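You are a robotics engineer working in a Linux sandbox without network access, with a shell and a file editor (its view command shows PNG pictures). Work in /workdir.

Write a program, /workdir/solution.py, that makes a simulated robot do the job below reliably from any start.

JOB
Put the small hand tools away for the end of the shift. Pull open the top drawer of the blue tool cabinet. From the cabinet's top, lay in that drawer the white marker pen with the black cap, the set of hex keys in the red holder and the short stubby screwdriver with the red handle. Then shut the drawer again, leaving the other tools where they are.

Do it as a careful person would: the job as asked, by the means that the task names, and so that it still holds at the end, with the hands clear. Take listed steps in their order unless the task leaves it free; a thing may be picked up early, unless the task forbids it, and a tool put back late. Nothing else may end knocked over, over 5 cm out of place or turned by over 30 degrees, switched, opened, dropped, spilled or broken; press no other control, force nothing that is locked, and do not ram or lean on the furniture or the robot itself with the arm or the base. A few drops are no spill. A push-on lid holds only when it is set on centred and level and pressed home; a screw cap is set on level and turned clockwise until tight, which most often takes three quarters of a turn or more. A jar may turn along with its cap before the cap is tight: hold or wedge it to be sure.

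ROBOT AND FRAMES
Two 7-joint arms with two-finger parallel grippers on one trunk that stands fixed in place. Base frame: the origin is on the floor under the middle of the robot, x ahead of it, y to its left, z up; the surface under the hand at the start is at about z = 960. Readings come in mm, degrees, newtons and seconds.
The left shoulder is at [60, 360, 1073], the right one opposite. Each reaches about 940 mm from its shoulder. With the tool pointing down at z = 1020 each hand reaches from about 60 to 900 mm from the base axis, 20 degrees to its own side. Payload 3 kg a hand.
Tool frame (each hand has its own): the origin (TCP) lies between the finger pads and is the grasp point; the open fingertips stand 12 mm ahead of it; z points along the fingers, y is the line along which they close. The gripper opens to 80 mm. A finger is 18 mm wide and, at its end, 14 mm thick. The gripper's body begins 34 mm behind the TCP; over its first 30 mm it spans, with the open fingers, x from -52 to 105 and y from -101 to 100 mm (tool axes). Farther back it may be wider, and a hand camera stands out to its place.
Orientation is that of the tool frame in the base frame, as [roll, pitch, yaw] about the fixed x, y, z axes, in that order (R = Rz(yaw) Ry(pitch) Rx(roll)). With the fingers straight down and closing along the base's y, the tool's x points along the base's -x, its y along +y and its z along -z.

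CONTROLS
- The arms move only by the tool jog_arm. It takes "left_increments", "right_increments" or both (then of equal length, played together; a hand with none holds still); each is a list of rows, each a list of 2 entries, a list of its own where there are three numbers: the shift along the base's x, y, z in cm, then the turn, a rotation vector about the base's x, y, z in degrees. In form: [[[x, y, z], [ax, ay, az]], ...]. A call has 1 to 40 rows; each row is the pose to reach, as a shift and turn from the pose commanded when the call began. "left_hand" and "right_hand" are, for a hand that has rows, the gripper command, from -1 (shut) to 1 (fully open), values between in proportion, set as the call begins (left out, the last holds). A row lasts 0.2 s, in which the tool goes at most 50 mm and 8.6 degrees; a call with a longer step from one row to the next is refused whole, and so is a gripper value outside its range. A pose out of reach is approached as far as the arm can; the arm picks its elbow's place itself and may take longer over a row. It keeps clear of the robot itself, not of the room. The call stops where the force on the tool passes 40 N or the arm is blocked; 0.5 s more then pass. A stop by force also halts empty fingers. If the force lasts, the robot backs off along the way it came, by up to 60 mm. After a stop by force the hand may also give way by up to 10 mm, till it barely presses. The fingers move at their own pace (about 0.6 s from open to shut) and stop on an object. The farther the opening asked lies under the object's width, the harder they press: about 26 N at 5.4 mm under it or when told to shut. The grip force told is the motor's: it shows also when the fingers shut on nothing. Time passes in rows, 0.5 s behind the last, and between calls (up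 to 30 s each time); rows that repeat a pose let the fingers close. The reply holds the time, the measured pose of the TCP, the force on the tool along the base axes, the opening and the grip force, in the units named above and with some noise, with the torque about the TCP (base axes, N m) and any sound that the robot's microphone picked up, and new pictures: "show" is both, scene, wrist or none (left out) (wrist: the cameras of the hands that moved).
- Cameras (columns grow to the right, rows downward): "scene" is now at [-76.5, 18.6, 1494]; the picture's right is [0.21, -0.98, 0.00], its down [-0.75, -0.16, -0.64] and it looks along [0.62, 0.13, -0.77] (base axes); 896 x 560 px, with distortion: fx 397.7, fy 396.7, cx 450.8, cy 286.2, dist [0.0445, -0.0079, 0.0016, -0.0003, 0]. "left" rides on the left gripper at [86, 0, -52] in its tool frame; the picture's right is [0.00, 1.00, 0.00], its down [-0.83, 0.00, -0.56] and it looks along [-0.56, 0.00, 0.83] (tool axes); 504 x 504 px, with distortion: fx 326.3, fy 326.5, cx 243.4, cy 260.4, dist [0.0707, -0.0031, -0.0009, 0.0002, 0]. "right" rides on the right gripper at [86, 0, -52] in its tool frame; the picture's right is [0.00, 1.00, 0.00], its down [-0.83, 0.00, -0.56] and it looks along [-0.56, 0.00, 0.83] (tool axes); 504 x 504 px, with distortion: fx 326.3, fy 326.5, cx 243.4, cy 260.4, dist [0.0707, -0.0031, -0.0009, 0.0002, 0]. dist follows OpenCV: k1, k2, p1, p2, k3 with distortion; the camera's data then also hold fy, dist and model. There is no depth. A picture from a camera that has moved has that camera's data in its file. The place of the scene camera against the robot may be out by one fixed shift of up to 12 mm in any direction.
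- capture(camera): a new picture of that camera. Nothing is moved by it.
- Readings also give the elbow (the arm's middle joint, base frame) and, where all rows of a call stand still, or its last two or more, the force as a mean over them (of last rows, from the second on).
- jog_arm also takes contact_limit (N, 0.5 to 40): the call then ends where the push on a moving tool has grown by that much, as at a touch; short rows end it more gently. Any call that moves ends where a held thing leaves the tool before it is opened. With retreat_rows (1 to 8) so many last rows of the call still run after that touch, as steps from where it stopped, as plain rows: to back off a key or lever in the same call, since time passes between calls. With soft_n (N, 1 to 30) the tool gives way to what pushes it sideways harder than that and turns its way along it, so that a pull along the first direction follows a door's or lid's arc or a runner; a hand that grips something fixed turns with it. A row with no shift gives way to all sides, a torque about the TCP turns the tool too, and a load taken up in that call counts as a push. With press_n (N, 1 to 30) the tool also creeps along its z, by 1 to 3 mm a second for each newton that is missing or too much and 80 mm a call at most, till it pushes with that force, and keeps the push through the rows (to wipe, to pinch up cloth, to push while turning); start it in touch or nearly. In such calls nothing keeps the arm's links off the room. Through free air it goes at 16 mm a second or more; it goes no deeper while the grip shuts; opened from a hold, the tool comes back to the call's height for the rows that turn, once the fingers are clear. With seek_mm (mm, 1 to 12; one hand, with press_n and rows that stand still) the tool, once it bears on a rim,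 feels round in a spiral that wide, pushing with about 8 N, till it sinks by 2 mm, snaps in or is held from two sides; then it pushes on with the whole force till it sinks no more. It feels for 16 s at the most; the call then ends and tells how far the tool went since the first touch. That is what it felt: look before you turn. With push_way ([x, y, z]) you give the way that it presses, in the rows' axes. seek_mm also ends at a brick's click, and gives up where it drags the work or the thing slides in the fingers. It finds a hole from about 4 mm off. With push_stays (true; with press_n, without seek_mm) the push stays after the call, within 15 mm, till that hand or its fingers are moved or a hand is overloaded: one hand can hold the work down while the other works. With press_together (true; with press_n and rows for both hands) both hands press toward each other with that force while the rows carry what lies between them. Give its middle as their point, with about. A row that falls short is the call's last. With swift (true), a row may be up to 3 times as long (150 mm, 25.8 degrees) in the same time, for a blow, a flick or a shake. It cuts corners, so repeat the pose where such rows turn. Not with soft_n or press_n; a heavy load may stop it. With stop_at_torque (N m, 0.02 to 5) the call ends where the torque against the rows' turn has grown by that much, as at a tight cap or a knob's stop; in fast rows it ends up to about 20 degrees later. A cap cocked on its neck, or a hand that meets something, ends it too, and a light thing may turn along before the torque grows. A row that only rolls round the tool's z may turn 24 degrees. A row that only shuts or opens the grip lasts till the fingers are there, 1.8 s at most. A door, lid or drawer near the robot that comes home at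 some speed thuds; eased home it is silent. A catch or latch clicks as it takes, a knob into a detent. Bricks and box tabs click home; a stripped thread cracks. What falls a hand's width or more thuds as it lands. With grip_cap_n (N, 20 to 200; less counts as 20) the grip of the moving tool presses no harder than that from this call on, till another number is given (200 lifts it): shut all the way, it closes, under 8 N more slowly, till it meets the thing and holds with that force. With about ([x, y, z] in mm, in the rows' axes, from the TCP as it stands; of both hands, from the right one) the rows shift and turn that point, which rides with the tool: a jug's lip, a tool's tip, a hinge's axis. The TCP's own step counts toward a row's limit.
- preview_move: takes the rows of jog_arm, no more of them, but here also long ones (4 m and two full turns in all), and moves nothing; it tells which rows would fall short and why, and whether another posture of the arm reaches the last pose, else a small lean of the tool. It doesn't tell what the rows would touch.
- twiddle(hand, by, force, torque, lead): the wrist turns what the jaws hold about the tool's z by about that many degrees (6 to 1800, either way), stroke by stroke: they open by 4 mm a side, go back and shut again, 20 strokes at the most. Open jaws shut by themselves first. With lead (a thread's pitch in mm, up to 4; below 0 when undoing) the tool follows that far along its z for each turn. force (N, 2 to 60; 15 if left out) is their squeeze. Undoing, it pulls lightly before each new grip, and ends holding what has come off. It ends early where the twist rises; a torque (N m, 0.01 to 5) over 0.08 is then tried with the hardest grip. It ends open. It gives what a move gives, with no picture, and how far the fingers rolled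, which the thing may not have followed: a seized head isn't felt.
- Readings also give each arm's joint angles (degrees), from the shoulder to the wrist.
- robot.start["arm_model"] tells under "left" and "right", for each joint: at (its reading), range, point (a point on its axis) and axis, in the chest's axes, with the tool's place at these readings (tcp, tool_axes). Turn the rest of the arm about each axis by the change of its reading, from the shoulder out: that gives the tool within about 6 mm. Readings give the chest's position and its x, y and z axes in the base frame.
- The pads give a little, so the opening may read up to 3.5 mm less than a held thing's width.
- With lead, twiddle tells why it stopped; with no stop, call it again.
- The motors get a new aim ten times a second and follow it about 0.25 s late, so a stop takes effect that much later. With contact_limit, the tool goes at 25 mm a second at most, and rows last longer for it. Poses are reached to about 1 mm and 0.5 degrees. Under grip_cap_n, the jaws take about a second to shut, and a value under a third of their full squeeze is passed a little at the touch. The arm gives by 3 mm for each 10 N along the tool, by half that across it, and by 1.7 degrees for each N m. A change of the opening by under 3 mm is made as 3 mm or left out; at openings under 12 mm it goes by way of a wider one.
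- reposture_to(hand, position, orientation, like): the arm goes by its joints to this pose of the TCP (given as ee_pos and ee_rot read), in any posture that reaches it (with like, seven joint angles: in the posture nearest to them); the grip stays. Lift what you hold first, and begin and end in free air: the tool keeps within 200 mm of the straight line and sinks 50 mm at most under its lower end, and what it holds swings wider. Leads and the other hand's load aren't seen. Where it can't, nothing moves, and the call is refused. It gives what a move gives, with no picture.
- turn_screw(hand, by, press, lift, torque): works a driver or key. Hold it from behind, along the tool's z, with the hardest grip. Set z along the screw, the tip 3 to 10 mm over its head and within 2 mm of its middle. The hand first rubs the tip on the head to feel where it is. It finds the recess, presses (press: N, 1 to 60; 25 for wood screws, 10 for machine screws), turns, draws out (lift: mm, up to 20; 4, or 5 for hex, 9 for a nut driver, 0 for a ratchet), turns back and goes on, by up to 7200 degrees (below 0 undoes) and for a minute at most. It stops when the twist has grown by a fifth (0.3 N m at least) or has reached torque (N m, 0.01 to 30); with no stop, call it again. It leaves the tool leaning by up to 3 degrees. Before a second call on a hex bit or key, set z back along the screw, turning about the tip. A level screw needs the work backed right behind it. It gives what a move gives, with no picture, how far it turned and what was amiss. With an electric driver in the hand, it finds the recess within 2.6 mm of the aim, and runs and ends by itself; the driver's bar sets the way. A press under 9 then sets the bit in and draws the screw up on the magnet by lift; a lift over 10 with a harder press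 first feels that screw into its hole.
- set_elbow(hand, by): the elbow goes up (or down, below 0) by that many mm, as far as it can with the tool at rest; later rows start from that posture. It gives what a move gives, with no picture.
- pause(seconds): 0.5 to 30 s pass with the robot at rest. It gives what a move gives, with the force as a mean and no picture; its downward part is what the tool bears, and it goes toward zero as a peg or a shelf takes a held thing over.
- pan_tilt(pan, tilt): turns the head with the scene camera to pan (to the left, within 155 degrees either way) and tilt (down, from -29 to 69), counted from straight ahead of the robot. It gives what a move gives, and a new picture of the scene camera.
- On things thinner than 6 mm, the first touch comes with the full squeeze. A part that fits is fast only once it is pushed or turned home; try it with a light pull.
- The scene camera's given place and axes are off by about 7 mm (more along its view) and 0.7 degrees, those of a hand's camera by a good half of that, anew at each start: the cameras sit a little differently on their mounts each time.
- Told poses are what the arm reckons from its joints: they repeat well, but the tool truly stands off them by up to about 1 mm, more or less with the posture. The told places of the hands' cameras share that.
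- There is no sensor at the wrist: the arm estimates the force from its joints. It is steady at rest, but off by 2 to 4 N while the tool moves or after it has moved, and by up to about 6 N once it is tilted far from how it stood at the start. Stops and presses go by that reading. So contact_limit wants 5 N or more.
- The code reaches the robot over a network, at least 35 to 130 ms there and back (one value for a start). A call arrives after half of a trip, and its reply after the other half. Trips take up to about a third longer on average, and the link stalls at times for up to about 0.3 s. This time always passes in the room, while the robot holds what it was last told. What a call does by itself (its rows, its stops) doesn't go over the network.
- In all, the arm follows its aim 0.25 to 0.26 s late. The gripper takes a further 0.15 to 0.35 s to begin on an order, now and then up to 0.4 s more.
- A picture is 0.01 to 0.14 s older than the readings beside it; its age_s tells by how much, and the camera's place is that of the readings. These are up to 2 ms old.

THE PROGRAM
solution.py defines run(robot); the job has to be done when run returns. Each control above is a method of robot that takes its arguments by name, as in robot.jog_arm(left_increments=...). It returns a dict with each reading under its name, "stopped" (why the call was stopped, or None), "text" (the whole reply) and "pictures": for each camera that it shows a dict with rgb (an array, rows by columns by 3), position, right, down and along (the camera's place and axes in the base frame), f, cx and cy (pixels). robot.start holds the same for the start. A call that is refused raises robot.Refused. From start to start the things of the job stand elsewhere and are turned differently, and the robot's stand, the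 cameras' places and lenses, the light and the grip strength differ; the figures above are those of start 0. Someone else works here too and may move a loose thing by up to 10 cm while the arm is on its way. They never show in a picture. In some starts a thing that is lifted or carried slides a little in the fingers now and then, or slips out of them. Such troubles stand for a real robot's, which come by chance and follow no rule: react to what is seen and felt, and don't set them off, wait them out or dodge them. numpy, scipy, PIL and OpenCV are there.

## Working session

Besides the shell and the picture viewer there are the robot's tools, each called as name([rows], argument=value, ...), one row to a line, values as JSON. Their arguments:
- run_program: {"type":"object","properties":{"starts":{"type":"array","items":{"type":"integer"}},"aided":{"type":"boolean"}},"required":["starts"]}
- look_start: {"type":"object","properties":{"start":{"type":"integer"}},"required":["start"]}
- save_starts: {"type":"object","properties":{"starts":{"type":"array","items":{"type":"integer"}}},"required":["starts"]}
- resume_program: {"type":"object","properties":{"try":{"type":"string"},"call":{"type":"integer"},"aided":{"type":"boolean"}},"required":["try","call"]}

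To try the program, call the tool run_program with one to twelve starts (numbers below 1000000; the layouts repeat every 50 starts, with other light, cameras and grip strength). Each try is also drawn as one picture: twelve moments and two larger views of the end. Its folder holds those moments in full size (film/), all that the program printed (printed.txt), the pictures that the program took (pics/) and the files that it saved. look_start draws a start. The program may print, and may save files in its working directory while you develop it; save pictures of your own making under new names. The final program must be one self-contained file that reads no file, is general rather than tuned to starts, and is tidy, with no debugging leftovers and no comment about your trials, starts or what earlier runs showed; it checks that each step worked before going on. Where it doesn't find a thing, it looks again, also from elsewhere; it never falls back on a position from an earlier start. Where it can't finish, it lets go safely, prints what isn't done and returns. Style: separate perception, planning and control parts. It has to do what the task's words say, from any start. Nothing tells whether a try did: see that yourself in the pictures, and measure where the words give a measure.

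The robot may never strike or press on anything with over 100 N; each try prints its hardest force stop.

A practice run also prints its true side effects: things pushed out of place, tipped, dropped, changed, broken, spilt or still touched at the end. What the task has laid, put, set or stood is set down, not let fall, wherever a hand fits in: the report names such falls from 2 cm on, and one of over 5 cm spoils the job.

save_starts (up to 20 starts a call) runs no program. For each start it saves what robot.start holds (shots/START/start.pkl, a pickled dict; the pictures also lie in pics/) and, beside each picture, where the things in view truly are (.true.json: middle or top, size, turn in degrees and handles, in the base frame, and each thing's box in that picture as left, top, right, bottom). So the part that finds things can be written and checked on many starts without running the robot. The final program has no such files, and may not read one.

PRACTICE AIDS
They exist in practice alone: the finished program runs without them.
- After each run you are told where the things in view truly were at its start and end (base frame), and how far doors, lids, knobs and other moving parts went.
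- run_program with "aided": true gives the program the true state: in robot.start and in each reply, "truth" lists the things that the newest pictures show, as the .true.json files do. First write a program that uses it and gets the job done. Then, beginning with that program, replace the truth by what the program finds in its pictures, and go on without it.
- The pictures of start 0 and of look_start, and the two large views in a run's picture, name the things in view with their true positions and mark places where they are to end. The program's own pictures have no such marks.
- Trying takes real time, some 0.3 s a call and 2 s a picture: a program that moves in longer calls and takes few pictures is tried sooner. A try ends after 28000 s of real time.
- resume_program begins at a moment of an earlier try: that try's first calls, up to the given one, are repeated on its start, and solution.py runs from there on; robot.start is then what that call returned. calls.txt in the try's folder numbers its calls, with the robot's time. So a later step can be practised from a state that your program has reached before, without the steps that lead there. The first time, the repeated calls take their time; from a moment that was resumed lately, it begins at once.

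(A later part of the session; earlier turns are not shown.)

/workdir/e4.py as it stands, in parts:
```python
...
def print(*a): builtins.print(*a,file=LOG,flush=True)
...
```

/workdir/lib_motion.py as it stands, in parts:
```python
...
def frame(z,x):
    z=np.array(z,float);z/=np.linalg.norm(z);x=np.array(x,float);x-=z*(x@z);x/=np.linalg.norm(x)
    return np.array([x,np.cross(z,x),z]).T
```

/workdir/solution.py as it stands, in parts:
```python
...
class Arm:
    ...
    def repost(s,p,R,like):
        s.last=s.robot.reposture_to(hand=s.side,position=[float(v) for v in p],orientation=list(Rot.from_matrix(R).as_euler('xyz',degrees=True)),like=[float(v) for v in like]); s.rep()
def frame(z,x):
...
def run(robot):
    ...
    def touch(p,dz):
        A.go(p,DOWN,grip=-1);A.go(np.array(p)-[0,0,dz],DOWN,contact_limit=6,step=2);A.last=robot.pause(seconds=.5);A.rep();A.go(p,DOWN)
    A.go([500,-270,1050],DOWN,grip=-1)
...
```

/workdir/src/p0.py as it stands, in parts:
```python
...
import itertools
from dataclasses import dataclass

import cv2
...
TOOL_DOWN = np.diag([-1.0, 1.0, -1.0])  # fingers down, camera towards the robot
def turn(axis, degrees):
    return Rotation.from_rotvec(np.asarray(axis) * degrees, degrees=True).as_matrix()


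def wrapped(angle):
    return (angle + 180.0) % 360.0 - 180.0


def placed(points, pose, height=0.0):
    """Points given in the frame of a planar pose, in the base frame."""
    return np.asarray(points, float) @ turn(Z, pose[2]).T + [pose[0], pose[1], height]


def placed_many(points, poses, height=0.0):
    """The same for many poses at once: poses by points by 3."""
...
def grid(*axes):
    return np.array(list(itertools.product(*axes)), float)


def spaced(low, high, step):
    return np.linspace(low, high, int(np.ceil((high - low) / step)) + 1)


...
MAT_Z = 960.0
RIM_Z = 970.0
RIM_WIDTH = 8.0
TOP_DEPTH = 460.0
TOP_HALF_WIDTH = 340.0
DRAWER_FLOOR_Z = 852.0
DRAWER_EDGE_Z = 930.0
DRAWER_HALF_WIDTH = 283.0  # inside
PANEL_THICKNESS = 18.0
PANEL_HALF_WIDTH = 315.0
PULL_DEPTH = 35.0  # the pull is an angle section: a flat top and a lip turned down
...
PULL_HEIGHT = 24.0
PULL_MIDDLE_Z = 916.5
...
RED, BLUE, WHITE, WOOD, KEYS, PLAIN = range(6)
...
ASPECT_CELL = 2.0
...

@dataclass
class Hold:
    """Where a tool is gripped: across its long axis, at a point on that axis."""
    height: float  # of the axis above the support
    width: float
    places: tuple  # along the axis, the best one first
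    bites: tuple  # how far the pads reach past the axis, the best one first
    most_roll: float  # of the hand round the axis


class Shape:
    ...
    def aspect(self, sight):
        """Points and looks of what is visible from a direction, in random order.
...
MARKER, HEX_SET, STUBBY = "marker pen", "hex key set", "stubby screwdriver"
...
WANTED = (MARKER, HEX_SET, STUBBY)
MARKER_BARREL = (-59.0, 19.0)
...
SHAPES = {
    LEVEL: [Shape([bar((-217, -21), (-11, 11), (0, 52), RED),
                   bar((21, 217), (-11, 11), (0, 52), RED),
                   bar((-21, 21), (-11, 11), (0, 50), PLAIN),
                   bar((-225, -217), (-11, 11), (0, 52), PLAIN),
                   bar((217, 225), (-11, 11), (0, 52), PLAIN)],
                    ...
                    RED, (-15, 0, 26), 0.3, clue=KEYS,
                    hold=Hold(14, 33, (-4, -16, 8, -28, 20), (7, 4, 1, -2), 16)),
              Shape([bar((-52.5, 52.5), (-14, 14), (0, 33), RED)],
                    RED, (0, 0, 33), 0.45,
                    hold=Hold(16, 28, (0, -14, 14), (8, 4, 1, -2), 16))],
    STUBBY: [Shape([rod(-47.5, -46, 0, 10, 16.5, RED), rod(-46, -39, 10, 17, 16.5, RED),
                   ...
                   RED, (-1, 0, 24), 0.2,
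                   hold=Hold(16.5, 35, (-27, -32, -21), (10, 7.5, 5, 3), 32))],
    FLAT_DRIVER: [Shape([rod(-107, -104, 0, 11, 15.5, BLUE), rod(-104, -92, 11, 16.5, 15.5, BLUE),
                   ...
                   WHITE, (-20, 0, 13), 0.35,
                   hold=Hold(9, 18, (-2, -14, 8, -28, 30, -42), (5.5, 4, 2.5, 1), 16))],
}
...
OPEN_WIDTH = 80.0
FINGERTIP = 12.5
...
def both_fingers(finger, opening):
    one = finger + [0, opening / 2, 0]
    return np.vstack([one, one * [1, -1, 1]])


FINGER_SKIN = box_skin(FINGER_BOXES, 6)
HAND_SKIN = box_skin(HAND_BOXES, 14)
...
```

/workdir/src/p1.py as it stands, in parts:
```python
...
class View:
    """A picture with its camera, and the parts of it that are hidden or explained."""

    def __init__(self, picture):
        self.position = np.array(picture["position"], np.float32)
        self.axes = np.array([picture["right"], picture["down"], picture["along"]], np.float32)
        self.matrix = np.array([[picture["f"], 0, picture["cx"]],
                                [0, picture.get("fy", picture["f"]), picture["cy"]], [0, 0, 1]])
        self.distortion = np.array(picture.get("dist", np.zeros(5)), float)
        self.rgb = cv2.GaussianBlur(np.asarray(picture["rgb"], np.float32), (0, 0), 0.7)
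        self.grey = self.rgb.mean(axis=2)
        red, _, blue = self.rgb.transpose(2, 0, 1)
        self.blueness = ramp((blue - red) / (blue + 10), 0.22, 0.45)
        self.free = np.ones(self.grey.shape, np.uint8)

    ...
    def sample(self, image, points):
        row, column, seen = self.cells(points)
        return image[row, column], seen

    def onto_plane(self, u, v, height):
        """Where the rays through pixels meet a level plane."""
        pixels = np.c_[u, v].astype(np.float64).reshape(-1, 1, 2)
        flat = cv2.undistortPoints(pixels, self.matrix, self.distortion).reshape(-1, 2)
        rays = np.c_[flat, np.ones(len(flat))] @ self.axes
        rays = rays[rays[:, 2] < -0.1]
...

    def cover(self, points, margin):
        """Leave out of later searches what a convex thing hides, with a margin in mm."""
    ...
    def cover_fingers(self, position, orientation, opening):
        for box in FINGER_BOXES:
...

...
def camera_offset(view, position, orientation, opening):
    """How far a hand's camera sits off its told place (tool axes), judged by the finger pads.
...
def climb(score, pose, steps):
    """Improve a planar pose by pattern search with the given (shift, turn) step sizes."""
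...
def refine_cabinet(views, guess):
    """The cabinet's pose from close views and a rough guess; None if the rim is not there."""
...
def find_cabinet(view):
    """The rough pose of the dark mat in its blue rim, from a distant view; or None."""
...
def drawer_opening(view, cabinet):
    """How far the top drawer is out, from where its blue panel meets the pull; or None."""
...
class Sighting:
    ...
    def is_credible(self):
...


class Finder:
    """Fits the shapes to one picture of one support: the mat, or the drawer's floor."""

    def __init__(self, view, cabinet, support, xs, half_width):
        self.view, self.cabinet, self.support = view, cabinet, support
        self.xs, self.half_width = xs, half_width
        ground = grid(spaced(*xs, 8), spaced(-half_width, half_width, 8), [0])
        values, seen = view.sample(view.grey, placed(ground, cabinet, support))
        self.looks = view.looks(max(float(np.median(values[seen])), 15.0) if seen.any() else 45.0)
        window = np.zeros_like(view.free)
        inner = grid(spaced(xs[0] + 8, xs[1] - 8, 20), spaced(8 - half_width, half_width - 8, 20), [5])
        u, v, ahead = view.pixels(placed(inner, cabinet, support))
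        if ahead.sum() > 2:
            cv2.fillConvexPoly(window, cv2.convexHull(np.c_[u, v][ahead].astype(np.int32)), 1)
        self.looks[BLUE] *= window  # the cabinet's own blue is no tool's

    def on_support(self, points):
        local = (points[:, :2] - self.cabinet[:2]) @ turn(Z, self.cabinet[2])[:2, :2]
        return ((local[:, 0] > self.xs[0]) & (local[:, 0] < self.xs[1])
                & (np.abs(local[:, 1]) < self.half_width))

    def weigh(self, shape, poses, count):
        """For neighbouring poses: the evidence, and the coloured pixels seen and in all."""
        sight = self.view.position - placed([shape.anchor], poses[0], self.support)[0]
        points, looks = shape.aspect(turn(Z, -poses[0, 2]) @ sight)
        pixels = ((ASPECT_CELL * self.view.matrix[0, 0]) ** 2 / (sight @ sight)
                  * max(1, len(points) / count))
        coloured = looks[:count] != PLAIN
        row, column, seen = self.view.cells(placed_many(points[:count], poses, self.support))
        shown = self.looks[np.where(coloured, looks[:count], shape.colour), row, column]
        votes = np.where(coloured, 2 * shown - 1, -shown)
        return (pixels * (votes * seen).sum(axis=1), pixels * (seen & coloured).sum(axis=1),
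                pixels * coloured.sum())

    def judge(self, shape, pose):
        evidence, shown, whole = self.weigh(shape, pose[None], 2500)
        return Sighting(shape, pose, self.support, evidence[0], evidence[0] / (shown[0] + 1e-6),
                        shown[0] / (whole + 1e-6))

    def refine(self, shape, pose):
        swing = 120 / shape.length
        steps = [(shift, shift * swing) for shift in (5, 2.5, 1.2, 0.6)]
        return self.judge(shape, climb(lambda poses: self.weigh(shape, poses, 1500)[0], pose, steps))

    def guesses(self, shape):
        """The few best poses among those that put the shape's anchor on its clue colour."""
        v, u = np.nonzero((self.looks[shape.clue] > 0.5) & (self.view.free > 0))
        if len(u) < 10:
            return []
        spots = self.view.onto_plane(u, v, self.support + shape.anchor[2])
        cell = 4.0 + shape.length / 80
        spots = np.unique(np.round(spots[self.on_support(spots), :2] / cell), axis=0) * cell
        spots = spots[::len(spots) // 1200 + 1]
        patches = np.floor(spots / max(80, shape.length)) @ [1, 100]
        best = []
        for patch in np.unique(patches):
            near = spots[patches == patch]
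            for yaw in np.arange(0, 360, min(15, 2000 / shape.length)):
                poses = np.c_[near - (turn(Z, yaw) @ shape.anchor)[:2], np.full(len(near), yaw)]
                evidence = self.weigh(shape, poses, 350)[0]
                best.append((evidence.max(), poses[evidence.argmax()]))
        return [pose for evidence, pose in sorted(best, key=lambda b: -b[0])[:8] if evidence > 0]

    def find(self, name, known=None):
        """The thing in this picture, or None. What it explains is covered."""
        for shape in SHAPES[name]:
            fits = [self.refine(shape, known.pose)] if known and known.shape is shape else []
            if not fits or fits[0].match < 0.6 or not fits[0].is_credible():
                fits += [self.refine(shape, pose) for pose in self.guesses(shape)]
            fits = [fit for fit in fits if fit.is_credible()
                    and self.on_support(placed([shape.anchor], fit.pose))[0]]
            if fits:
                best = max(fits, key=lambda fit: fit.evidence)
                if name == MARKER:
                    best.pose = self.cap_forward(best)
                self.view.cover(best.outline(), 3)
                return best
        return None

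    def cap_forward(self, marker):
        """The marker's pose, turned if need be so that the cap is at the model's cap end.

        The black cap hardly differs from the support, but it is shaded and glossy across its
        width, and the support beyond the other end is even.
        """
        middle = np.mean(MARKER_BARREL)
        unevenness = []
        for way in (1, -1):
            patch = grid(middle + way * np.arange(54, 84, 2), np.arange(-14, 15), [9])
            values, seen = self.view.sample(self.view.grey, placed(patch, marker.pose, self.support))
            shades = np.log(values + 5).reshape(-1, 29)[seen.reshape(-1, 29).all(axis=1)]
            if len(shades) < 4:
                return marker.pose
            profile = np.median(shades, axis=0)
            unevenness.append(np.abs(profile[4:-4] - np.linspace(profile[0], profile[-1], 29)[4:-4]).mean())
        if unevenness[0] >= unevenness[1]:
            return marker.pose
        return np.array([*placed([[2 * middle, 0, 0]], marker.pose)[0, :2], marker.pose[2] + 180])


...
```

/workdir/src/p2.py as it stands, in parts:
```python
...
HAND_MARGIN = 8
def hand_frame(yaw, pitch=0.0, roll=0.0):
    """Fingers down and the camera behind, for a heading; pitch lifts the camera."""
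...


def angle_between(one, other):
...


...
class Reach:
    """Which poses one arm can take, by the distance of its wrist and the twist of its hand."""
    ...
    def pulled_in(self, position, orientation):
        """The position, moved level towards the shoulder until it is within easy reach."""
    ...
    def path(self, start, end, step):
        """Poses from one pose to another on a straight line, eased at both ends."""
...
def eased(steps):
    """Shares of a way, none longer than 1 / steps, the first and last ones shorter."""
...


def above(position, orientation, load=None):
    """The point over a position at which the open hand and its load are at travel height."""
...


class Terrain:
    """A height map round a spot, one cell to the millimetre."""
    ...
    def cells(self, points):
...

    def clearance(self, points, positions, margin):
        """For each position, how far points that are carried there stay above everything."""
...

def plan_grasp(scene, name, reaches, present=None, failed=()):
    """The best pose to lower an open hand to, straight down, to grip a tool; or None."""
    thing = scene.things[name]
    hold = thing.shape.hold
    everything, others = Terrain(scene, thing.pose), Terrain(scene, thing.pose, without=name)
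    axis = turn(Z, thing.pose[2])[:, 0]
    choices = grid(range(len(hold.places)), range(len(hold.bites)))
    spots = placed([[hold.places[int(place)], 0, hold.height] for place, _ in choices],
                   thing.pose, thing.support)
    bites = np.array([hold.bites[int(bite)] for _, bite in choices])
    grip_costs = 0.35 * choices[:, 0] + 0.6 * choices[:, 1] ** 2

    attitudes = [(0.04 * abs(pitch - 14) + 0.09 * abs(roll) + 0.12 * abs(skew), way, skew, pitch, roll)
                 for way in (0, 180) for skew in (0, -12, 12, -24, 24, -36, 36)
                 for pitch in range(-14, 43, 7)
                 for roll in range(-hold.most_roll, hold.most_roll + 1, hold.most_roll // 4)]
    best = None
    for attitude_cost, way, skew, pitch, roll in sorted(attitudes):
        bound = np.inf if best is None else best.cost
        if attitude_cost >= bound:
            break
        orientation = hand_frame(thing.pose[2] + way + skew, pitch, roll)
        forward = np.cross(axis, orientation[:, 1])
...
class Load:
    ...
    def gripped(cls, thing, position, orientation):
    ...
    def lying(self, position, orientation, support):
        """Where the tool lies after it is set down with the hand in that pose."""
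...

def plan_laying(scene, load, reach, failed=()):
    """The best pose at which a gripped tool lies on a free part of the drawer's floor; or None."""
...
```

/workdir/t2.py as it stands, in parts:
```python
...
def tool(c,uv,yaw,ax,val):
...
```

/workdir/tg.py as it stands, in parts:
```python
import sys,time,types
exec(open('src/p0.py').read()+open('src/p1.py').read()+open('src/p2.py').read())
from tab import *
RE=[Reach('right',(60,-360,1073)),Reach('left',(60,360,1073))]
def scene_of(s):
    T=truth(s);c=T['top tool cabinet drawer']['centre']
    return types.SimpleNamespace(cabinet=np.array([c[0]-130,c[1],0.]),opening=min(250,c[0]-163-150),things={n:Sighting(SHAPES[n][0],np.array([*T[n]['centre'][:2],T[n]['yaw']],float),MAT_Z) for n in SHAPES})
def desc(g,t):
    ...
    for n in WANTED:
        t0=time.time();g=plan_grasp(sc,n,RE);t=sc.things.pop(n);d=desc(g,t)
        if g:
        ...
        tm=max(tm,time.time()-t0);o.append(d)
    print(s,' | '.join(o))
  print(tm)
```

View /workdir/v/b.png

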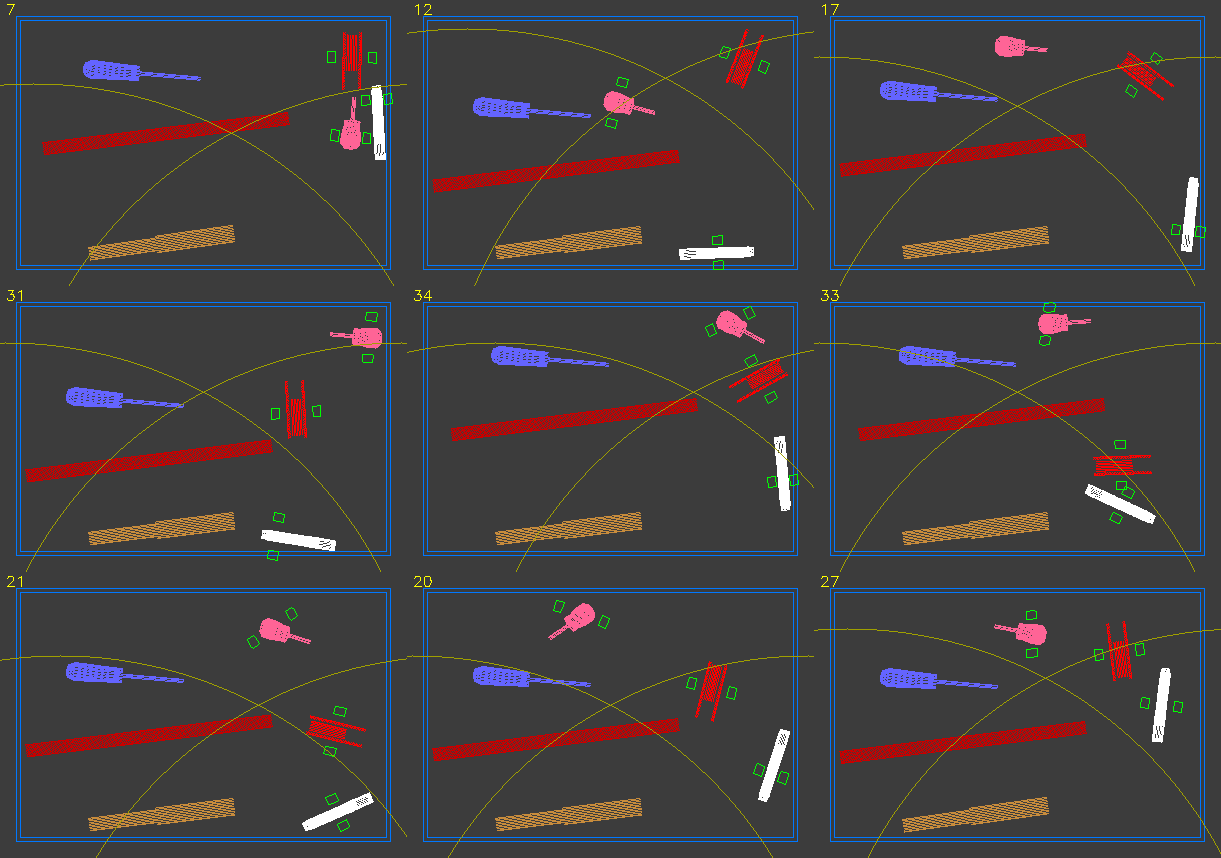

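```bash
cd /workdir; python - <<'E'
s=open('src/p0.py').read()
s=s.replace("from dataclasses import dataclass\n","from dataclasses import dataclass, field, replace\n")
s=s.replace('''    most_roll: float  # of the hand round the axis
''','''    loose_bites: tuple  # the same where the fingers only have to push the tool aside
    most_roll: int  # of the hand round the axis
''')
s=s.replace('(7, 4, 1, -2), 16)','(7, 4, 1, -2), (2, -3, -7), 16)').replace('(8, 4, 1, -2), 16)','(8, 4, 1, -2), (2, -4, -9), 16)')
s=s.replace('(10, 7.5, 5, 3), 32)','(10, 7.5, 5, 3), (3, -1, -5), 24)').replace('(5.5, 4, 2.5, 1), 16)','(5.5, 4, 2.5, 1), (0, -3.5), 16)')
open('src/p0.py','w').write(s)

s=open('src/p1.py').read()
s=s.replace('''    def __init__(self, picture):
        self.position = np.array(picture["position"], np.float32)''','''    def __init__(self, picture, correction=0.0):
        self.position = (np.asarray(picture["position"]) + correction).astype(np.float32)''')
a=s.index('class Finder:')
s=s[:a]+'''class Finder:
    """Fits the shapes to pictures of one support: the mat, or the drawer's floor."""

    def __init__(self, views, cabinet, support, xs, half_width):
        self.views, self.cabinet, self.support = views, cabinet, support
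        self.xs, self.half_width = xs, half_width
        self.looks = [self.looks_of(view) for view in views]

    def looks_of(self, view):
        ground = grid(spaced(self.xs[0] + 8, self.xs[1] - 8, 8),
                      spaced(8 - self.half_width, self.half_width - 8, 8), [5])
        ground = placed(ground, self.cabinet, self.support)
        values, seen = view.sample(view.grey, ground)
        looks = view.looks(max(float(np.median(values[seen])), 15.0) if seen.any() else 45.0)
        window = np.zeros_like(view.free)
        u, v, ahead = view.pixels(ground)
        if ahead.sum() > 2:
            cv2.fillConvexPoly(window, cv2.convexHull(np.c_[u, v][ahead].astype(np.int32)), 1)
        looks[BLUE] *= window  # the cabinet's own blue is no tool's
        return looks

    def on_support(self, points):
        local = (points[:, :2] - self.cabinet[:2]) @ turn(Z, self.cabinet[2])[:2, :2]
        return ((local[:, 0] > self.xs[0]) & (local[:, 0] < self.xs[1])
                & (np.abs(local[:, 1]) < self.half_width))

    def weigh(self, shape, poses, count):
        """For neighbouring poses: the evidence, the coloured pixels seen, and the best share seen."""
        evidence, shown, share = np.zeros((3, len(poses)))
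        anchor = placed([shape.anchor], poses[0], self.support)[0]
        for view, picture in zip(self.views, self.looks):
            sight = view.position - anchor
            points, looks = shape.aspect(turn(Z, -poses[0, 2]) @ sight)
            pixels = ((ASPECT_CELL * view.matrix[0, 0]) ** 2 / (sight @ sight)
                      * max(1, len(points) / count))
            coloured = looks[:count] != PLAIN
            row, column, seen = view.cells(placed_many(points[:count], poses, self.support))
            likeness = picture[np.where(coloured, looks[:count], shape.colour), row, column]
            evidence += pixels * (np.where(coloured, 2 * likeness - 1, -likeness) * seen).sum(axis=1)
            shown += pixels * seen[:, coloured].sum(axis=1)
            share = np.maximum(share, seen[:, coloured].mean(axis=1))
        return evidence, shown, share

    def judge(self, shape, pose):
        (evidence,), (shown,), (share,) = self.weigh(shape, pose[None], 2500)
        return Sighting(shape, pose, self.support, evidence, evidence / (shown + 1e-6), share)

    def refine(self, shape, pose, shifts=(5, 2.5, 1.2, 0.6)):
        steps = [(shift, shift * 120 / shape.length) for shift in shifts]
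        return self.judge(shape, climb(lambda poses: self.weigh(shape, poses, 1500)[0], pose, steps))

    def guesses(self, shape):
        """The few best poses among those that put the shape's anchor on its clue colour."""
        spots = []
        for view, picture in zip(self.views, self.looks):
            v, u = np.nonzero((picture[shape.clue] > 0.5) & (view.free > 0))
            if len(u) > 10:
                spots.append(view.onto_plane(u, v, self.support + shape.anchor[2]))
        if not spots:
            return []
        spots = np.vstack(spots)
        cell = 4.0 + shape.length / 80
        spots = np.unique(np.round(spots[self.on_support(spots), :2] / cell), axis=0) * cell
        spots = spots[::len(spots) // 1200 + 1]
        patches = np.floor(spots / max(80, shape.length)) @ [1, 100]
        best = []
        for patch in np.unique(patches):
            near = spots[patches == patch]
            for yaw in np.arange(0, 360, min(15, 2000 / shape.length)):
                poses = np.c_[near - (turn(Z, yaw) @ shape.anchor)[:2], np.full(len(near), yaw)]
                evidence = self.weigh(shape, poses, 350)[0]
                best.append((evidence.max(), poses[evidence.argmax()]))
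        return [pose for evidence, pose in sorted(best, key=lambda b: -b[0])[:10] if evidence > 0]

    def search(self, name):
        """The best fit of a thing anywhere on the support, or None."""
        for shape in SHAPES[name]:
            fits = [self.refine(shape, pose) for pose in self.guesses(shape)]
            fits = [fit for fit in fits if fit.is_credible()
                    and self.on_support(placed([shape.anchor], fit.pose))[0]]
            if fits:
                return max(fits, key=lambda fit: fit.evidence)
        return None

    def follow(self, name, known):
        """Where a thing is now, given where it was: there still, elsewhere, or None."""
        there = self.refine(known.shape, known.pose, (1.2, 0.6))
        if there.seen > 0.1 and there.match > max(0.75 * known.match, known.shape.least_match):
            return there if there.seen > 0.8 else replace(known, seen=there.seen)
        in_view = self.judge(known.shape, known.pose).seen
        found = self.search(name)
        if found and (in_view > 0.5 or found.seen > 0.7 and found.match > 1.3 * found.shape.least_match):
            return found
        return None if in_view > 0.5 else replace(known, seen=0.0)

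    def find(self, name, known=None):
        """A thing on this support, or None. What it explains is covered in the pictures."""
        found = self.follow(name, known) if known else self.search(name)
        if found:
            if name == MARKER and found.seen > 0.8:
                found.pose = self.cap_forward(found)
            for view in self.views:
                view.cover(found.outline(), 3)
        return found

    def cap_forward(self, marker):
        """The marker's pose, turned if need be so that the cap is at the model's cap end.

        The black cap hardly differs from the support, but it is shaded and glossy across its
        width, and the support beyond the other end is even.
        """
        middle = np.mean(MARKER_BARREL)
        lead = 0.0
        for view in self.views:
            unevenness = []
            for way in (1, -1):
                patch = grid(middle + way * np.arange(54, 84, 2), np.arange(-14, 15), [9])
                values, seen = view.sample(view.grey, placed(patch, marker.pose, self.support))
                shades = np.log(values + 5).reshape(-1, 29)[seen.reshape(-1, 29).all(axis=1)]
                if len(shades) >= 4:
                    profile = np.median(shades, axis=0)
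                    unevenness.append(np.abs(profile - np.linspace(profile[0], profile[-1], 29))[4:-4].mean())
            if len(unevenness) == 2:
                lead += unevenness[0] - unevenness[1]
        if lead >= 0:
            return marker.pose
        return np.array([*placed([[2 * middle, 0, 0]], marker.pose)[0, :2], marker.pose[2] + 180])


@dataclass
class Scene:
    """What is known: the cabinet's pose, how far the drawer is out, and the things by name."""
    cabinet: np.ndarray
    opening: float = 0.0
    things: dict = field(default_factory=dict)

    def point(self, x, y, z):
        """A point given in the cabinet's frame."""
        return placed([[x, y, z]], self.cabinet)[0]

    def update_top(self, views):
        self.update(Finder(views, self.cabinet, MAT_Z, (RIM_WIDTH, TOP_DEPTH - RIM_WIDTH),
                           TOP_HALF_WIDTH - RIM_WIDTH), SHAPES)

    def update_drawer(self, views):
        top = grid(spaced(0, TOP_DEPTH, 20), spaced(-TOP_HALF_WIDTH, TOP_HALF_WIDTH, 20),
                   (DRAWER_EDGE_Z, RIM_Z))
        front = grid(np.array([-PULL_DEPTH, PANEL_THICKNESS]) - self.opening,
                     spaced(-PANEL_HALF_WIDTH, PANEL_HALF_WIDTH, 20), [DRAWER_EDGE_Z])
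        for view, outline in itertools.product(views, (top, front)):
            view.cover(placed(outline, self.cabinet), 2)
        self.update(Finder(views, self.cabinet, DRAWER_FLOOR_Z, (PANEL_THICKNESS - self.opening, 80.0),
                           DRAWER_HALF_WIDTH), [name for name in SHAPES if name in WANTED])

    def update(self, finder, names):
        for name in names:
            known = self.things.get(name)
            if known is None or known.support == finder.support:
                self.things.pop(name, None)
                found = finder.find(name, known)
                if found:
                    self.things[name] = found


'''
open('src/p1.py','w').write(s)

s=open('src/p2.py').read()
s=s.replace('''def plan_grasp(scene, name, reaches, present=None, failed=()):
    """The best pose to lower an open hand to, straight down, to grip a tool; or None."""''','''def plan_grasp(scene, name, reaches, present=None, failed=(), loose=False):
    """The best pose to lower an open hand to, straight down, to grip a tool; or None.

    A loose grasp only has to bring the fingertips down on both sides of the tool.
    """''')
s=s.replace('''    choices = grid(range(len(hold.places)), range(len(hold.bites)))
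''','''    depths = hold.loose_bites if loose else hold.bites
    choices = grid(range(len(hold.places)), range(len(depths)))
''').replace("hold.bites[int(bite)] for","depths[int(bite)] for").replace("range(-14, 43, 7)","range(-28, 43, 7)")
s=s.replace('''@dataclass
class Load:''','''def plan_shift(scene, name, reaches, to_beat, present=None, failed=()):
    """A loose grasp and a push across the mat after which a grasp costs less; or None."""
    loose = plan_grasp(scene, name, reaches, present, failed, loose=True)
    if loose is None:
        return None
    thing = scene.things[name]
    others = Terrain(scene, thing.pose, without=name)
    fingers = both_fingers(FINGER_SKIN, thing.shape.hold.width + 14) @ loose.orientation.T
    hand = HAND_SKIN @ loose.orientation.T
    across = loose.orientation[:, 1] * [1, 1, 0]
    best = None
    for way in (across, -across):
        for distance in (10, 20, 35, 60):
            shifts = np.outer(spaced(6, distance, 4), way / np.linalg.norm(way))
            if (others.clearance(thing.outline() + Z, shifts, 1).min() < 0
                    or others.clearance(fingers, loose.position + shifts, 1).min() < 0
                    or others.clearance(hand, loose.position + shifts, HAND_MARGIN).min() < 2):
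                break
            moved = replace(thing, pose=thing.pose + shifts[-1])
            grasp = plan_grasp(replace(scene, things={**scene.things, name: moved}), name, reaches)
            if grasp and grasp.cost + 0.02 * distance < to_beat:
                best, to_beat = (loose, shifts[-1]), grasp.cost + 0.02 * distance
    return best


@dataclass
class Load:''')
open('src/p2.py','w').write(s)
s=open('tg.py').read()
s=s.replace("types.SimpleNamespace(","Scene(").replace("g=plan_grasp(sc,n,RE);t=sc.things.pop(n);d=desc(g,t)","g=plan_grasp(sc,n,RE);sh=plan_shift(sc,n,RE,g.cost-2 if g else 99) if g is None or g.cost>5 else None;t=sc.things.pop(n);d=desc(g,t)+(f' SHIFT[{desc(sh[0],t)} {sh[1][:2].round()}]' if sh else '')")
s=s.replace("print(s,' | '.join(o))","print(s,' | '.join(x for x in o if 'SHIFT' in x or 'NO' in x or float(x.split()[1][1:])>4.5))")
open('tg.py','w').write(s)
E
python tg.py 0 35 | grep ' [lrN]\|^[0-9]*\.'
```

```text
2 r c4.6 p-28 r0 k0 o14 L1.9
7 r c14.0 p0 r-12 k0 o4 L1.1
10 l c6.2 p-28 r4 k0 o14 L3.5
12 r c8.9 p-0 r12 k0 o7 SHIFT[r c1.6 p14 r0 k0 o14 [35.  1.]] L3.3
14 l c5.5 p-21 r6 k0 o14 L3.7
17 r c11.3 p0 r-12 k0 o7 SHIFT[r c1.6 p14 r0 k0 o14 [ 4. 35.]] L2.8 | l c9.1 p-28 r6 k24 o14 SHIFT[r c6.9 p-28 r-18 k0 o14 [-35.   3.]] L4.1
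20 l c8.7 p42 r-6 k24 o14 L1.3
21 r c10.2 p42 r-6 k-36 o19 L2.8
24 r c5.7 p14 r-0 k24 o19 SHIFT[r c4.8 p-7 r0 k12 o14 [20.  1.]] L1.5
27 r c5.7 p-28 r-6 k0 o14 L3.4
29 r c8.0 p35 r0 k-36 o19 L1.4
30 r c5.1 p0 r4 k0 o7 L1.4 | r c5.5 p35 r6 k0 o14 L1.4
31 r c9.5 p0 r8 k0 o19 SHIFT[r c1.6 p14 r0 k0 o14 [35. -5.]] L1.0
32 l c5.7 p28 r6 k-12 o14 L1.7
33 r c9.7 p-28 r-6 k-36 o19 L3.6
34 r c10.5 p-0 r-12 k0 o4 SHIFT[r c1.8 p14 r0 k0 o14 [-3. 35.]] L1.9 | r c6.0 p-28 r-6 k0 o19 L1.7
3.6133768558502197
```

```bash
cd /workdir; cat > src/p3.py <<'E'
# ======================================================================================
# Control
# ======================================================================================

ROWS_PER_CALL = 22
FREE_STEP = 40.0  # per row
CARRY_STEP = 24.0
TOUCH_STEP = 5.0
GENTLE_STEP = 2.0


class Trouble(Exception):
    """A step could not be done."""


class Body:
    """The robot and its latest readings."""

    def __init__(self, robot):
        self.robot = robot
        self.readings = dict(robot.start)

    def call(self, control, **arguments):
        reply = getattr(self.robot, control)(**arguments)
        self.readings.update(reply)
        return reply

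    def head_view(self, pan, tilt):
        return View(self.call("pan_tilt", pan=pan, tilt=tilt)["pictures"]["scene"])


class Arm:
    """One arm with its gripper and camera. Poses are absolute, in the base frame."""

    def __init__(self, body, side):
        self.body, self.side = body, side
        start = body.readings
        shoulder = np.array(start["arm_model"][side]["point"][0]) @ start["chest axes"]
        self.reach = Reach(side, shoulder + start["chest position"])
        self.aim = self.pose
        self.camera_offsets = []

    def reading(self, name):
        return self.body.readings[f"{self.side}_{name}"]

    @property
    def pose(self):
        return (np.array(self.reading("ee_pos")),
                Rotation.from_euler("xyz", self.reading("ee_rot"), degrees=True).as_matrix())

    @property
    def width(self):
        return self.reading("grip_width")

    def is_at(self, position, orientation):
        actual, turned = self.pose
        return np.linalg.norm(actual - position) < 3.5 and angle_between(turned, orientation) < 3

    def follow(self, poses, opening=None, **options):
        """Go through poses, one to a row. True if the hand got to the last one."""
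        poses = poses + poses[-1:]
        if opening is not None:
            options[f"{self.side}_hand"] = float(np.clip(2 * opening / OPEN_WIDTH - 1, -1, 1))
        for first in range(0, len(poses), ROWS_PER_CALL):
            part = poses[first:first + ROWS_PER_CALL]
            options[f"{self.side}_increments"] = [
                [((position - self.aim[0]) / 10).tolist(),
                 Rotation.from_matrix(orientation @ self.aim[1].T).as_rotvec(degrees=True).tolist()]
                for position, orientation in part]
            stopped = self.body.call("jog_arm", **options)["stopped"]
            if stopped or not self.is_at(*part[-1]):
                self.aim = self.pose
                return False
            self.aim = part[-1]
        return True

    def slide(self, position, step=FREE_STEP, **options):
        """Go straight to a position without turning."""
        start, orientation = self.aim
        way = np.asarray(position) - start
        return self.follow([(start + share * way, orientation)
                            for share in eased(np.linalg.norm(way) / step)], **options)

    def rise(self, load=None):
        """Go straight up to travel height."""
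        top = above(*self.aim, load)
        return top[2] < self.aim[0][2] + 1 or self.slide(top, FREE_STEP if load is None else CARRY_STEP)

    def travel(self, position, orientation, load=None, opening=None):
        """Go to a pose at or over travel height, never sinking below that on the way."""
        if not self.rise(load):
            return False
        poses = self.reach.path(self.aim, (position, orientation),
                                FREE_STEP if load is None else CARRY_STEP)
        return self.follow([(np.maximum(point, above(point, turned, load)), turned)
                            for point, turned in poses], opening)

    def set_opening(self, opening):
        """Move the fingers and wait until they stand still."""
        for _ in range(4):
            before = self.width
            self.follow([self.aim] * 3, opening)
            if abs(self.width - opening) < 1 or abs(self.width - before) < 0.5:
                break

    def reposture(self, position, orientation, joints):
        angles = Rotation.from_matrix(orientation).as_euler("xyz", degrees=True)
        self.body.call("reposture_to", hand=self.side, position=position.tolist(),
                       orientation=angles.tolist(), like=list(joints))
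        arrived = self.is_at(position, orientation)
        self.aim = (position, orientation) if arrived else self.pose
        return arrived

    def view(self):
        """A picture from the hand, its camera's place corrected and the fingers left out."""
        picture = self.body.call("capture", camera=self.side)["pictures"][self.side]
        position, orientation = self.pose
        if len(self.camera_offsets) < 5 and self.width > OPEN_WIDTH - 2:
            offset = camera_offset(View(picture), position, orientation, self.width)
            if offset is not None:
                self.camera_offsets.append(offset)
        offset = np.median(self.camera_offsets, axis=0) if self.camera_offsets else np.zeros(3)
        view = View(picture, orientation @ offset)
        view.cover_fingers(position, orientation, self.width)
        return view


E
cat > src/p4.py <<'E'
# ======================================================================================
# The job
# ======================================================================================

HEAD_ANGLES = ((8, 52), (-10, 45), (25, 45), (0, 62))
AWKWARD = 5.0  # a grasp that costs more is worth shifting the tool for
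PULL_SLANT = 16.0  # of the level hand against the drawer's runners
PULL_POSTURE = (45, -10, 38, 145, -100, 78, -125)
DOWN_POSTURE = (45, -20, 0, 130, 0, 80, 45)
PUSH_PITCH = -30.0


class Job:
    def __init__(self, robot):
        self.body = Body(robot)
        self.arms = {side: Arm(self.body, side) for side in ("left", "right")}
        self.reaches = [arm.reach for arm in self.arms.values()]
        self.scene = None
        self.carrying = None  # the arm and its load
        self.laid = set()
        self.drawer_shut = True

    # Looking

    def park(self, arm):
        position = arm.reach.shoulder + [360, -200 * arm.reach.sign, 170]
        if not arm.is_at(position, TOOL_DOWN) and not arm.travel(position, TOOL_DOWN, opening=OPEN_WIDTH):
            raise Trouble(f"the {arm.side} arm could not be moved aside")

    def use(self, side):
        """The arm on that side, with the other one out of its way."""
        self.park(self.arms["left" if side == "right" else "right"])
        return self.arms[side]

    def survey_views(self, depth=230.0, aside=264.0, height=1240.0):
        """A picture of the top from each side."""
        views = []
        for arm in self.arms.values():
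            orientation = hand_frame(self.scene.cabinet[2] + 90 * arm.reach.sign)
            position = self.scene.point(depth, -aside * arm.reach.sign, height)
            arm.travel(arm.reach.pulled_in(position, orientation), orientation, opening=OPEN_WIDTH)
            views.append(arm.view())
        return views

    def locate_cabinet(self):
        for attempt, angles in enumerate(HEAD_ANGLES):
            if attempt:
                for arm in self.arms.values():
                    self.park(arm)
            guess = find_cabinet(self.body.head_view(*angles))
            if guess is not None:
                self.scene = Scene(guess)
                views = self.survey_views()
                self.scene.cabinet = refine_cabinet(views, guess)
                if self.scene.cabinet is not None:
                    self.scene.update_top(views)
                    return
        raise Trouble("the blue cabinet was not found")

    def look_into_drawer(self, side):
        arm = self.use(side)
        orientation = hand_frame(self.scene.cabinet[2])
        arm.travel(self.scene.point(45 - self.scene.opening, 0, 1170), orientation, opening=OPEN_WIDTH)
        view = arm.view()
        opening = drawer_opening(view, self.scene.cabinet)
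        if opening is not None:
            self.scene.opening = opening
            self.scene.update_drawer([view])
        return opening

    def seek(self, name):
        """Look for a thing from one place after another, until it is found."""
        for standpoint in ((230, 264, 1240), None, (330, 200, 1180), (120, 200, 1200)):
            if name in self.scene.things:
                return
            if standpoint is None:
                self.look_into_drawer("right")
            else:
                self.scene.update_top(self.survey_views(*standpoint))
        if name not in self.scene.things:
            raise Trouble(f"the {name} was not found")

    # The drawer

    def pull_point(self, ahead, height):
        """A point before the pull's lip, on the line along which the right arm works best."""
        aside = np.clip(90 - self.scene.cabinet[1], -200, 200)
        return self.scene.point(-self.scene.opening - PULL_DEPTH + ahead, aside, height)

    def open_drawer(self):
        """Pinch the pull from above and below, and draw the drawer out as far as there is room."""
        arm = self.use("right")
        down = hand_frame(self.scene.cabinet[2])
        level = turn(Z, self.scene.cabinet[2] + 90 + PULL_SLANT) @ turn(X, 90)
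        wanted = min(250.0, self.scene.cabinet[0] - PULL_DEPTH - 150)
        for depth in (5, 12, 0):
            if not (arm.travel(self.pull_point(-60, 1150), down, opening=56)
                    and arm.reposture(self.pull_point(-60, 1140), level, PULL_POSTURE)):
                raise Trouble("the hand could not be brought before the drawer")
            at_pull = (arm.slide(self.pull_point(-45, PULL_MIDDLE_Z))
                       and arm.slide(self.pull_point(depth, PULL_MIDDLE_Z), TOUCH_STEP, contact_limit=10))
            if at_pull:
                arm.set_opening(0)
            if at_pull and abs(arm.width - PULL_HEIGHT) < 5:
                self.drawer_shut = False
                start, outward = arm.aim[0], -turn(Z, self.scene.cabinet[2])[:, 0]
                arm.slide(start + 20 * outward, TOUCH_STEP)
                arm.slide(start + (wanted - self.scene.opening) * outward, 16)
                self.scene.opening += (arm.pose[0] - start) @ outward
            arm.set_opening(56)
            arm.slide(self.pull_point(-24, PULL_MIDDLE_Z), 10)
            if not (arm.slide(self.pull_point(-24, 1140))
                    and arm.reposture(self.pull_point(80, 1150), down, DOWN_POSTURE)):
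                raise Trouble("the hand could not be taken away from the pull")
            if self.look_into_drawer("right") is None:
                self.scene.opening = 0.0
            if self.scene.opening > wanted - 25:
                return
        raise Trouble("the drawer did not come open")

    def shut_drawer(self):
        """Push the pull with shut fingertips until the drawer stands against its stop."""
        arm = self.use("right")
        orientation = hand_frame(self.scene.cabinet[2], PUSH_PITCH)
        tip = orientation @ [-9, 0, FINGERTIP]
        start = self.pull_point(-22, PULL_MIDDLE_Z) - tip
        home = self.pull_point(self.scene.opening, PULL_MIDDLE_Z) - tip
        inward = turn(Z, self.scene.cabinet[2])[:, 0]
        if not (arm.travel(above(start, orientation), orientation, opening=0)
                and arm.slide(start + 40 * Z) and arm.slide(start, TOUCH_STEP, contact_limit=10)):
            raise Trouble("the hand could not be brought before the open drawer")
        arm.slide(start + 35 * inward, TOUCH_STEP)
        arm.slide(home - 30 * inward, 12)
        for force in (16, 28):
            pushed_through = arm.slide(home + 12 * inward, GENTLE_STEP, contact_limit=force)
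            self.scene.opening = max((home - arm.pose[0]) @ inward, 0.0)
            self.drawer_shut = not pushed_through and self.scene.opening < 6
            if self.drawer_shut or pushed_through:
                break
        arm.slide(arm.aim[0] - 40 * inward, 15)
        arm.rise()
        if not self.drawer_shut:
            raise Trouble("the drawer did not shut")

    # The tools

    def plan(self, name, present, failed):
        """A grasp, and None; or a loose grasp, and the way to push the tool first."""
        grasp = plan_grasp(self.scene, name, self.reaches, present, failed)
        if grasp is None or grasp.cost > AWKWARD:
            to_beat = np.inf if grasp is None else grasp.cost - 2.5
            return plan_shift(self.scene, name, self.reaches, to_beat, present, failed) or (grasp, None)
        return grasp, None

    def look_down(self, arm, name):
        update = self.scene.update_drawer if self.scene.things[name].in_drawer else self.scene.update_top
        update([arm.view()])

    def hover(self, name, failed):
        """Bring a hand over a tool and plan from there, until plan and picture agree."""
        present = None
        for _ in range(6):
            if name not in self.scene.things:
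                self.seek(name)
                present = None
            grasp, push = self.plan(name, present, failed)
            if grasp is None:
                raise Trouble(f"no hand can get at the {name}")
            if (present and present.side == grasp.side
                    and np.linalg.norm(present.position - grasp.position) < 30
                    and angle_between(present.orientation, grasp.orientation) < 20):
                return grasp, push
            arm, present = self.use(grasp.side), grasp
            if not arm.travel(above(grasp.position, grasp.orientation), grasp.orientation,
                              opening=OPEN_WIDTH):
                failed.append(grasp)
                present = None
            self.look_down(arm, name)
        raise Trouble(f"the {name} could not be sighted from above")

    def pick_up(self, name, failed):
        """One try at taking a tool, or at making it easier to take. True if it is in the hand."""
        grasp, push = self.hover(name, failed)
        arm, thing = self.arms[grasp.side], self.scene.things[name]
        width = thing.shape.hold.width
        arrived = arm.travel(above(grasp.position, grasp.orientation), grasp.orientation)
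        arm.set_opening(grasp.opening)
        if arrived:
            arm.slide(grasp.position, TOUCH_STEP, contact_limit=8)
        if np.linalg.norm(arm.pose[0] - grasp.position) > 3:
            failed.append(grasp)
        elif push is not None:
            arm.set_opening(width + 4)
            arm.slide(grasp.position + push, 3, contact_limit=10)
            thing.pose = thing.pose + (arm.pose[0] - grasp.position) * [1, 1, 0]
            arm.set_opening(width + 12)
        else:
            arm.set_opening(0)
            load = Load.gripped(thing, *arm.pose)
            if -8 < arm.width - width < 22 and arm.slide(arm.aim[0] + 8 * Z, GENTLE_STEP):
                del self.scene.things[name]
                self.carrying = arm, load
                if self.still_held(name) and arm.rise(load.outline()):
                    return self.still_held(name)
                if self.still_held(name):
                    return True
            failed.append(grasp)
            arm.set_opening(grasp.opening)
        arm.rise()
        return False

    def still_held(self, name):
        if self.carrying:
            arm, load = self.carrying
            if arm.width < load.shape.hold.width - 9:
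                self.carrying = None
        return self.carrying is not None

    def lower(self, arm, position):
        """Lower the load until it bears on something. True if that is at the expected height."""
        arm.slide(position + 60 * Z, CARRY_STEP / 2)
        arm.slide(position + 12 * Z, TOUCH_STEP, contact_limit=8)
        for force in (6, 12):
            arm.slide(position - 5 * Z, GENTLE_STEP, contact_limit=force)
            if arm.pose[0][2] < position[2] + 4:
                return True
        return arm.pose[0][2] < position[2] + 22

    def lay_down(self, name):
        """Carry the held tool to the drawer and set it on the floor. False if it is lost."""
        arm, load = self.carrying
        outline, failed = load.outline(), []
        for _ in range(4):
            spot = plan_laying(self.scene, load, arm.reach, failed)
            if spot is None:
                break
            over = above(spot.position, spot.orientation, outline)
            edge = over + (self.scene.opening / 2 + 40) * turn(Z, self.scene.cabinet[2])[:, 0]
            arrived = all(arm.travel(point, spot.orientation, outline) and self.still_held(name)
                          for point in ([over] if failed else [edge, over]))
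            settled = arrived and self.lower(arm, spot.position)
            if not self.still_held(name):
                arm.rise()
                return False
            if settled:
                self.scene.things[name] = load.lying(*arm.pose, DRAWER_FLOOR_Z)
                arm.set_opening(spot.opening)
                self.carrying = None
                arm.slide(arm.aim[0] + 40 * Z, 10)
                return True
            failed.append(spot)
        raise Trouble(f"the {name} could not be laid in the drawer")

    def put_away(self, name):
        failed = []
        for _ in range(8):
            if self.pick_up(name, failed):
                side = self.carrying[0].side
                if self.lay_down(name):
                    self.look_into_drawer(side)
                    self.seek(name)
                    if self.scene.things[name].in_drawer:
                        self.laid.add(name)
                        return
        raise Trouble(f"the {name} could not be brought to the drawer")

    def do(self):
        self.locate_cabinet()
        self.open_drawer()
        for name in WANTED:
            self.put_away(name)
        self.shut_drawer()
        self.park(self.arms["right"])


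def run(robot):
    job = Job(robot)
    try:
        job.do()
    except (Trouble, robot.Refused) as trouble:
        print(f"Not done: {trouble}.")
E
cat > src/dev.py <<'E'


# ---- development harness
import time as _time, pickle as _pickle, traceback as _tb
_LOG = open('log.txt', 'w')
_T = {}
_N = [0]
def log(*a): print(*a, file=_LOG, flush=True)
def _r(v, n=0): return np.round(np.asarray(v, float), n).tolist() if n else np.round(np.asarray(v, float)).astype(int).tolist()
_call = Body.call
def call(self, control, **a):
    try: r = _call(self, control, **a)
    except Exception as e:
        log('REFUSED', control, e); raise
    _N[0] += 1
    for t in r.get('truth', None) or []: _T[t['name']] = t
    R = self.readings
    side = a.get('hand') or ('left' if 'left_increments' in a else 'right')
    if control in ('jog_arm', 'reposture_to'):
        extra = [l for l in r['text'].split('\n') if l and not l.startswith(('left_', 'right_', 'clock', 'chest', 'head', 'truth'))]
        log(f"  #{_N[0]} t{R['clock']} {side[0]} n{len(a.get(side + '_increments', []))} {_r(R[side + '_ee_pos'], 1)} {_r(R[side + '_ee_rot'])} F{_r(R[side + '_force'])} w{R[side + '_grip_width']} q{_r(R[side + '_joint angles'])}",
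            'cl%s' % a['contact_limit'] if 'contact_limit' in a else '', 'STOP ' + str(r['stopped']) if r['stopped'] else '', ' / '.join(extra)[:200] if not r['stopped'] else '')
    else: log(f"  #{_N[0]} {control}", a.get('camera', ''))
    return r
Body.call = call
_view = Arm.view
def view(self):
    v = _view(self); v.meta = dict(n=_N[0], side=self.side, pose=self.pose, width=self.width, position=v.position.copy())
    return v
Arm.view = view
_REC = []
_upd = Scene.update
def update(self, finder, names):
    before = {n: (SHAPES[n].index(t.shape), t.pose.copy(), t.support, t.match) for n, t in self.things.items()}
    t0 = _time.time(); _upd(self, finder, names); o = []
    for n in names:
        f = self.things.get(n)
        if f is None: o.append(n[:4] + ':-'); continue
        if f.support != finder.support or f.seen < 0.05: continue
        if n in _T:
            e = f.pose - [*_T[n]['centre'][:2], _T[n]['yaw']]; e[2] = wrapped(e[2]); o.append(f"{n[:4]} e{_r(e)} m{f.match:.2f} s{f.seen:.1f}")
        else: o.append(f"{n[:4]} {_r(f.pose)} m{f.match:.2f} s{f.seen:.1f}")
    log('SEE', 'top' if finder.support == MAT_Z else 'drawer %.0f' % self.opening, ' | '.join(o), '%.1fs' % (_time.time() - t0))
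    _REC.append(dict(views=[v.meta for v in finder.views], cabinet=self.cabinet, opening=self.opening, support=finder.support, before=before, truth=dict(_T)))
    _pickle.dump(_REC, open('rec.pkl', 'wb'))
Scene.update = update
def _traced(cls, name, fmt=None):
    f = getattr(cls, name)
    def g(self, *a, **k):
        if fmt is None: log(name.upper(), *[x for x in a if isinstance(x, str)])
        r = f(self, *a, **k)
        if fmt: log(name.upper(), fmt(self, a, r))
        return r
    setattr(cls, name, g)
def _desc(self, a, r):
    g, push = r
    if g is None: return 'NONE'
    t = self.scene.things[a[0]]
    p, ro, y = Rotation.from_matrix(turn(Z, -t.pose[2]) @ g.orientation @ TOOL_DOWN.T).as_euler('yxz', degrees=True)
    return f"{g.side} c{g.cost:.1f} p{p:.0f} r{ro:.0f} k{(y + 90) % 180 - 90:.0f} gap{(g.opening - t.shape.hold.width) / 2:.0f} at{_r(g.position, 1)} push{None if push is None else _r(push)}"
_traced(Job, 'plan', _desc)
for _n in ('open_drawer', 'shut_drawer', 'put_away', 'lay_down', 'seek'): _traced(Job, _n)
def _cab(self, a, r):
    t = _T.get('top tool cabinet drawer')
    return f"{_r(self.scene.cabinet, 1)} true {t and [t['centre'][0] - 130, t['centre'][1]]} cams {[_r(x.camera_offsets, 1) for x in self.arms.values()]}"
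_traced(Job, 'locate_cabinet', _cab)
_run = run
def run(robot):
    for t in robot.start.get('truth', None) or []: _T[t['name']] = t
    try: _run(robot)
    except Exception:
        log(_tb.format_exc()); raise
E
cat > build.sh <<'E'
cd /workdir; cat src/p0.py src/p1.py src/p2.py src/p3.py src/p4.py > solution.py
[ "$1" = final ] || cat src/dev.py >> solution.py
python -m py_compile solution.py
E
sh build.sh
```

```text
(no output)
```

run_program(starts=[0], aided=true)

```text
start 0: the program ran to its end; ended at 50 s after 17 calls; force stops 0; side effects: none; picture: runs/010_start0/film.png
truly, at the start (base frame, mm): top tool cabinet drawer middle [571.0, 0.0, 872.0], slid to 0.0 (shut 0.0, open 375.0); marker pen middle [495.0, -148.0, 969.0], turned 73.0 degrees; hex key set middle [769.0, -87.0, 974.0], turned -72.0 degrees; stubby screwdriver middle [635.0, -200.0, 976.0], turned -95.0 degrees; wire brush middle [488.0, 76.0, 980.0], turned -83.0 degrees; spirit level middle [646.0, 99.0, 986.0], turned -83.0 degrees; hex key middle [509.0, 298.0, 962.0], turned 7.0 degrees; flat screwdriver middle [755.0, 143.0, 975.0], turned -95.0 degrees; second tool cabinet drawer middle [571.0, 0.0, 779.0], slid to 0.0 (shut 0.0, open 375.0)
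truly, at the end (base frame, mm): top tool cabinet drawer middle [324.0, 0.0, 872.0], slid to 247.6 (shut 0.0, open 375.0); marker pen middle [495.0, -148.0, 969.0], turned 73.0 degrees; top tool cabinet drawer inside top [413.0, 0.0, 852.0], turned -90.0 degrees; hex key set middle [769.0, -87.0, 974.0], turned -72.0 degrees; stubby screwdriver middle [635.0, -200.0, 976.0], turned -95.0 degrees; wire brush middle [488.0, 76.0, 980.0], turned -83.0 degrees; hex key middle [509.0, 298.0, 962.0], turned 7.0 degrees
truly, parts that move: top tool cabinet drawer slides from 0 (shut) to 375 (open) mm: 0 at the start, 0 to 247.6 on the way, 247.6 at the end; second tool cabinet drawer slides from 0 (shut) to 375 (open) mm: 0 at the start, 0 to 0 on the way, 0 at the end; third tool cabinet drawer slides from 0 (shut) to 375 (open) mm: 0 at the start, 0 to 0 on the way, 0 at the end; fourth tool cabinet drawer slides from 0 (shut) to 375 (open) mm: 0 at the start, 0 to 0 on the way, 0 at the end
Not done: the hand could not be taken away from the pull.
```

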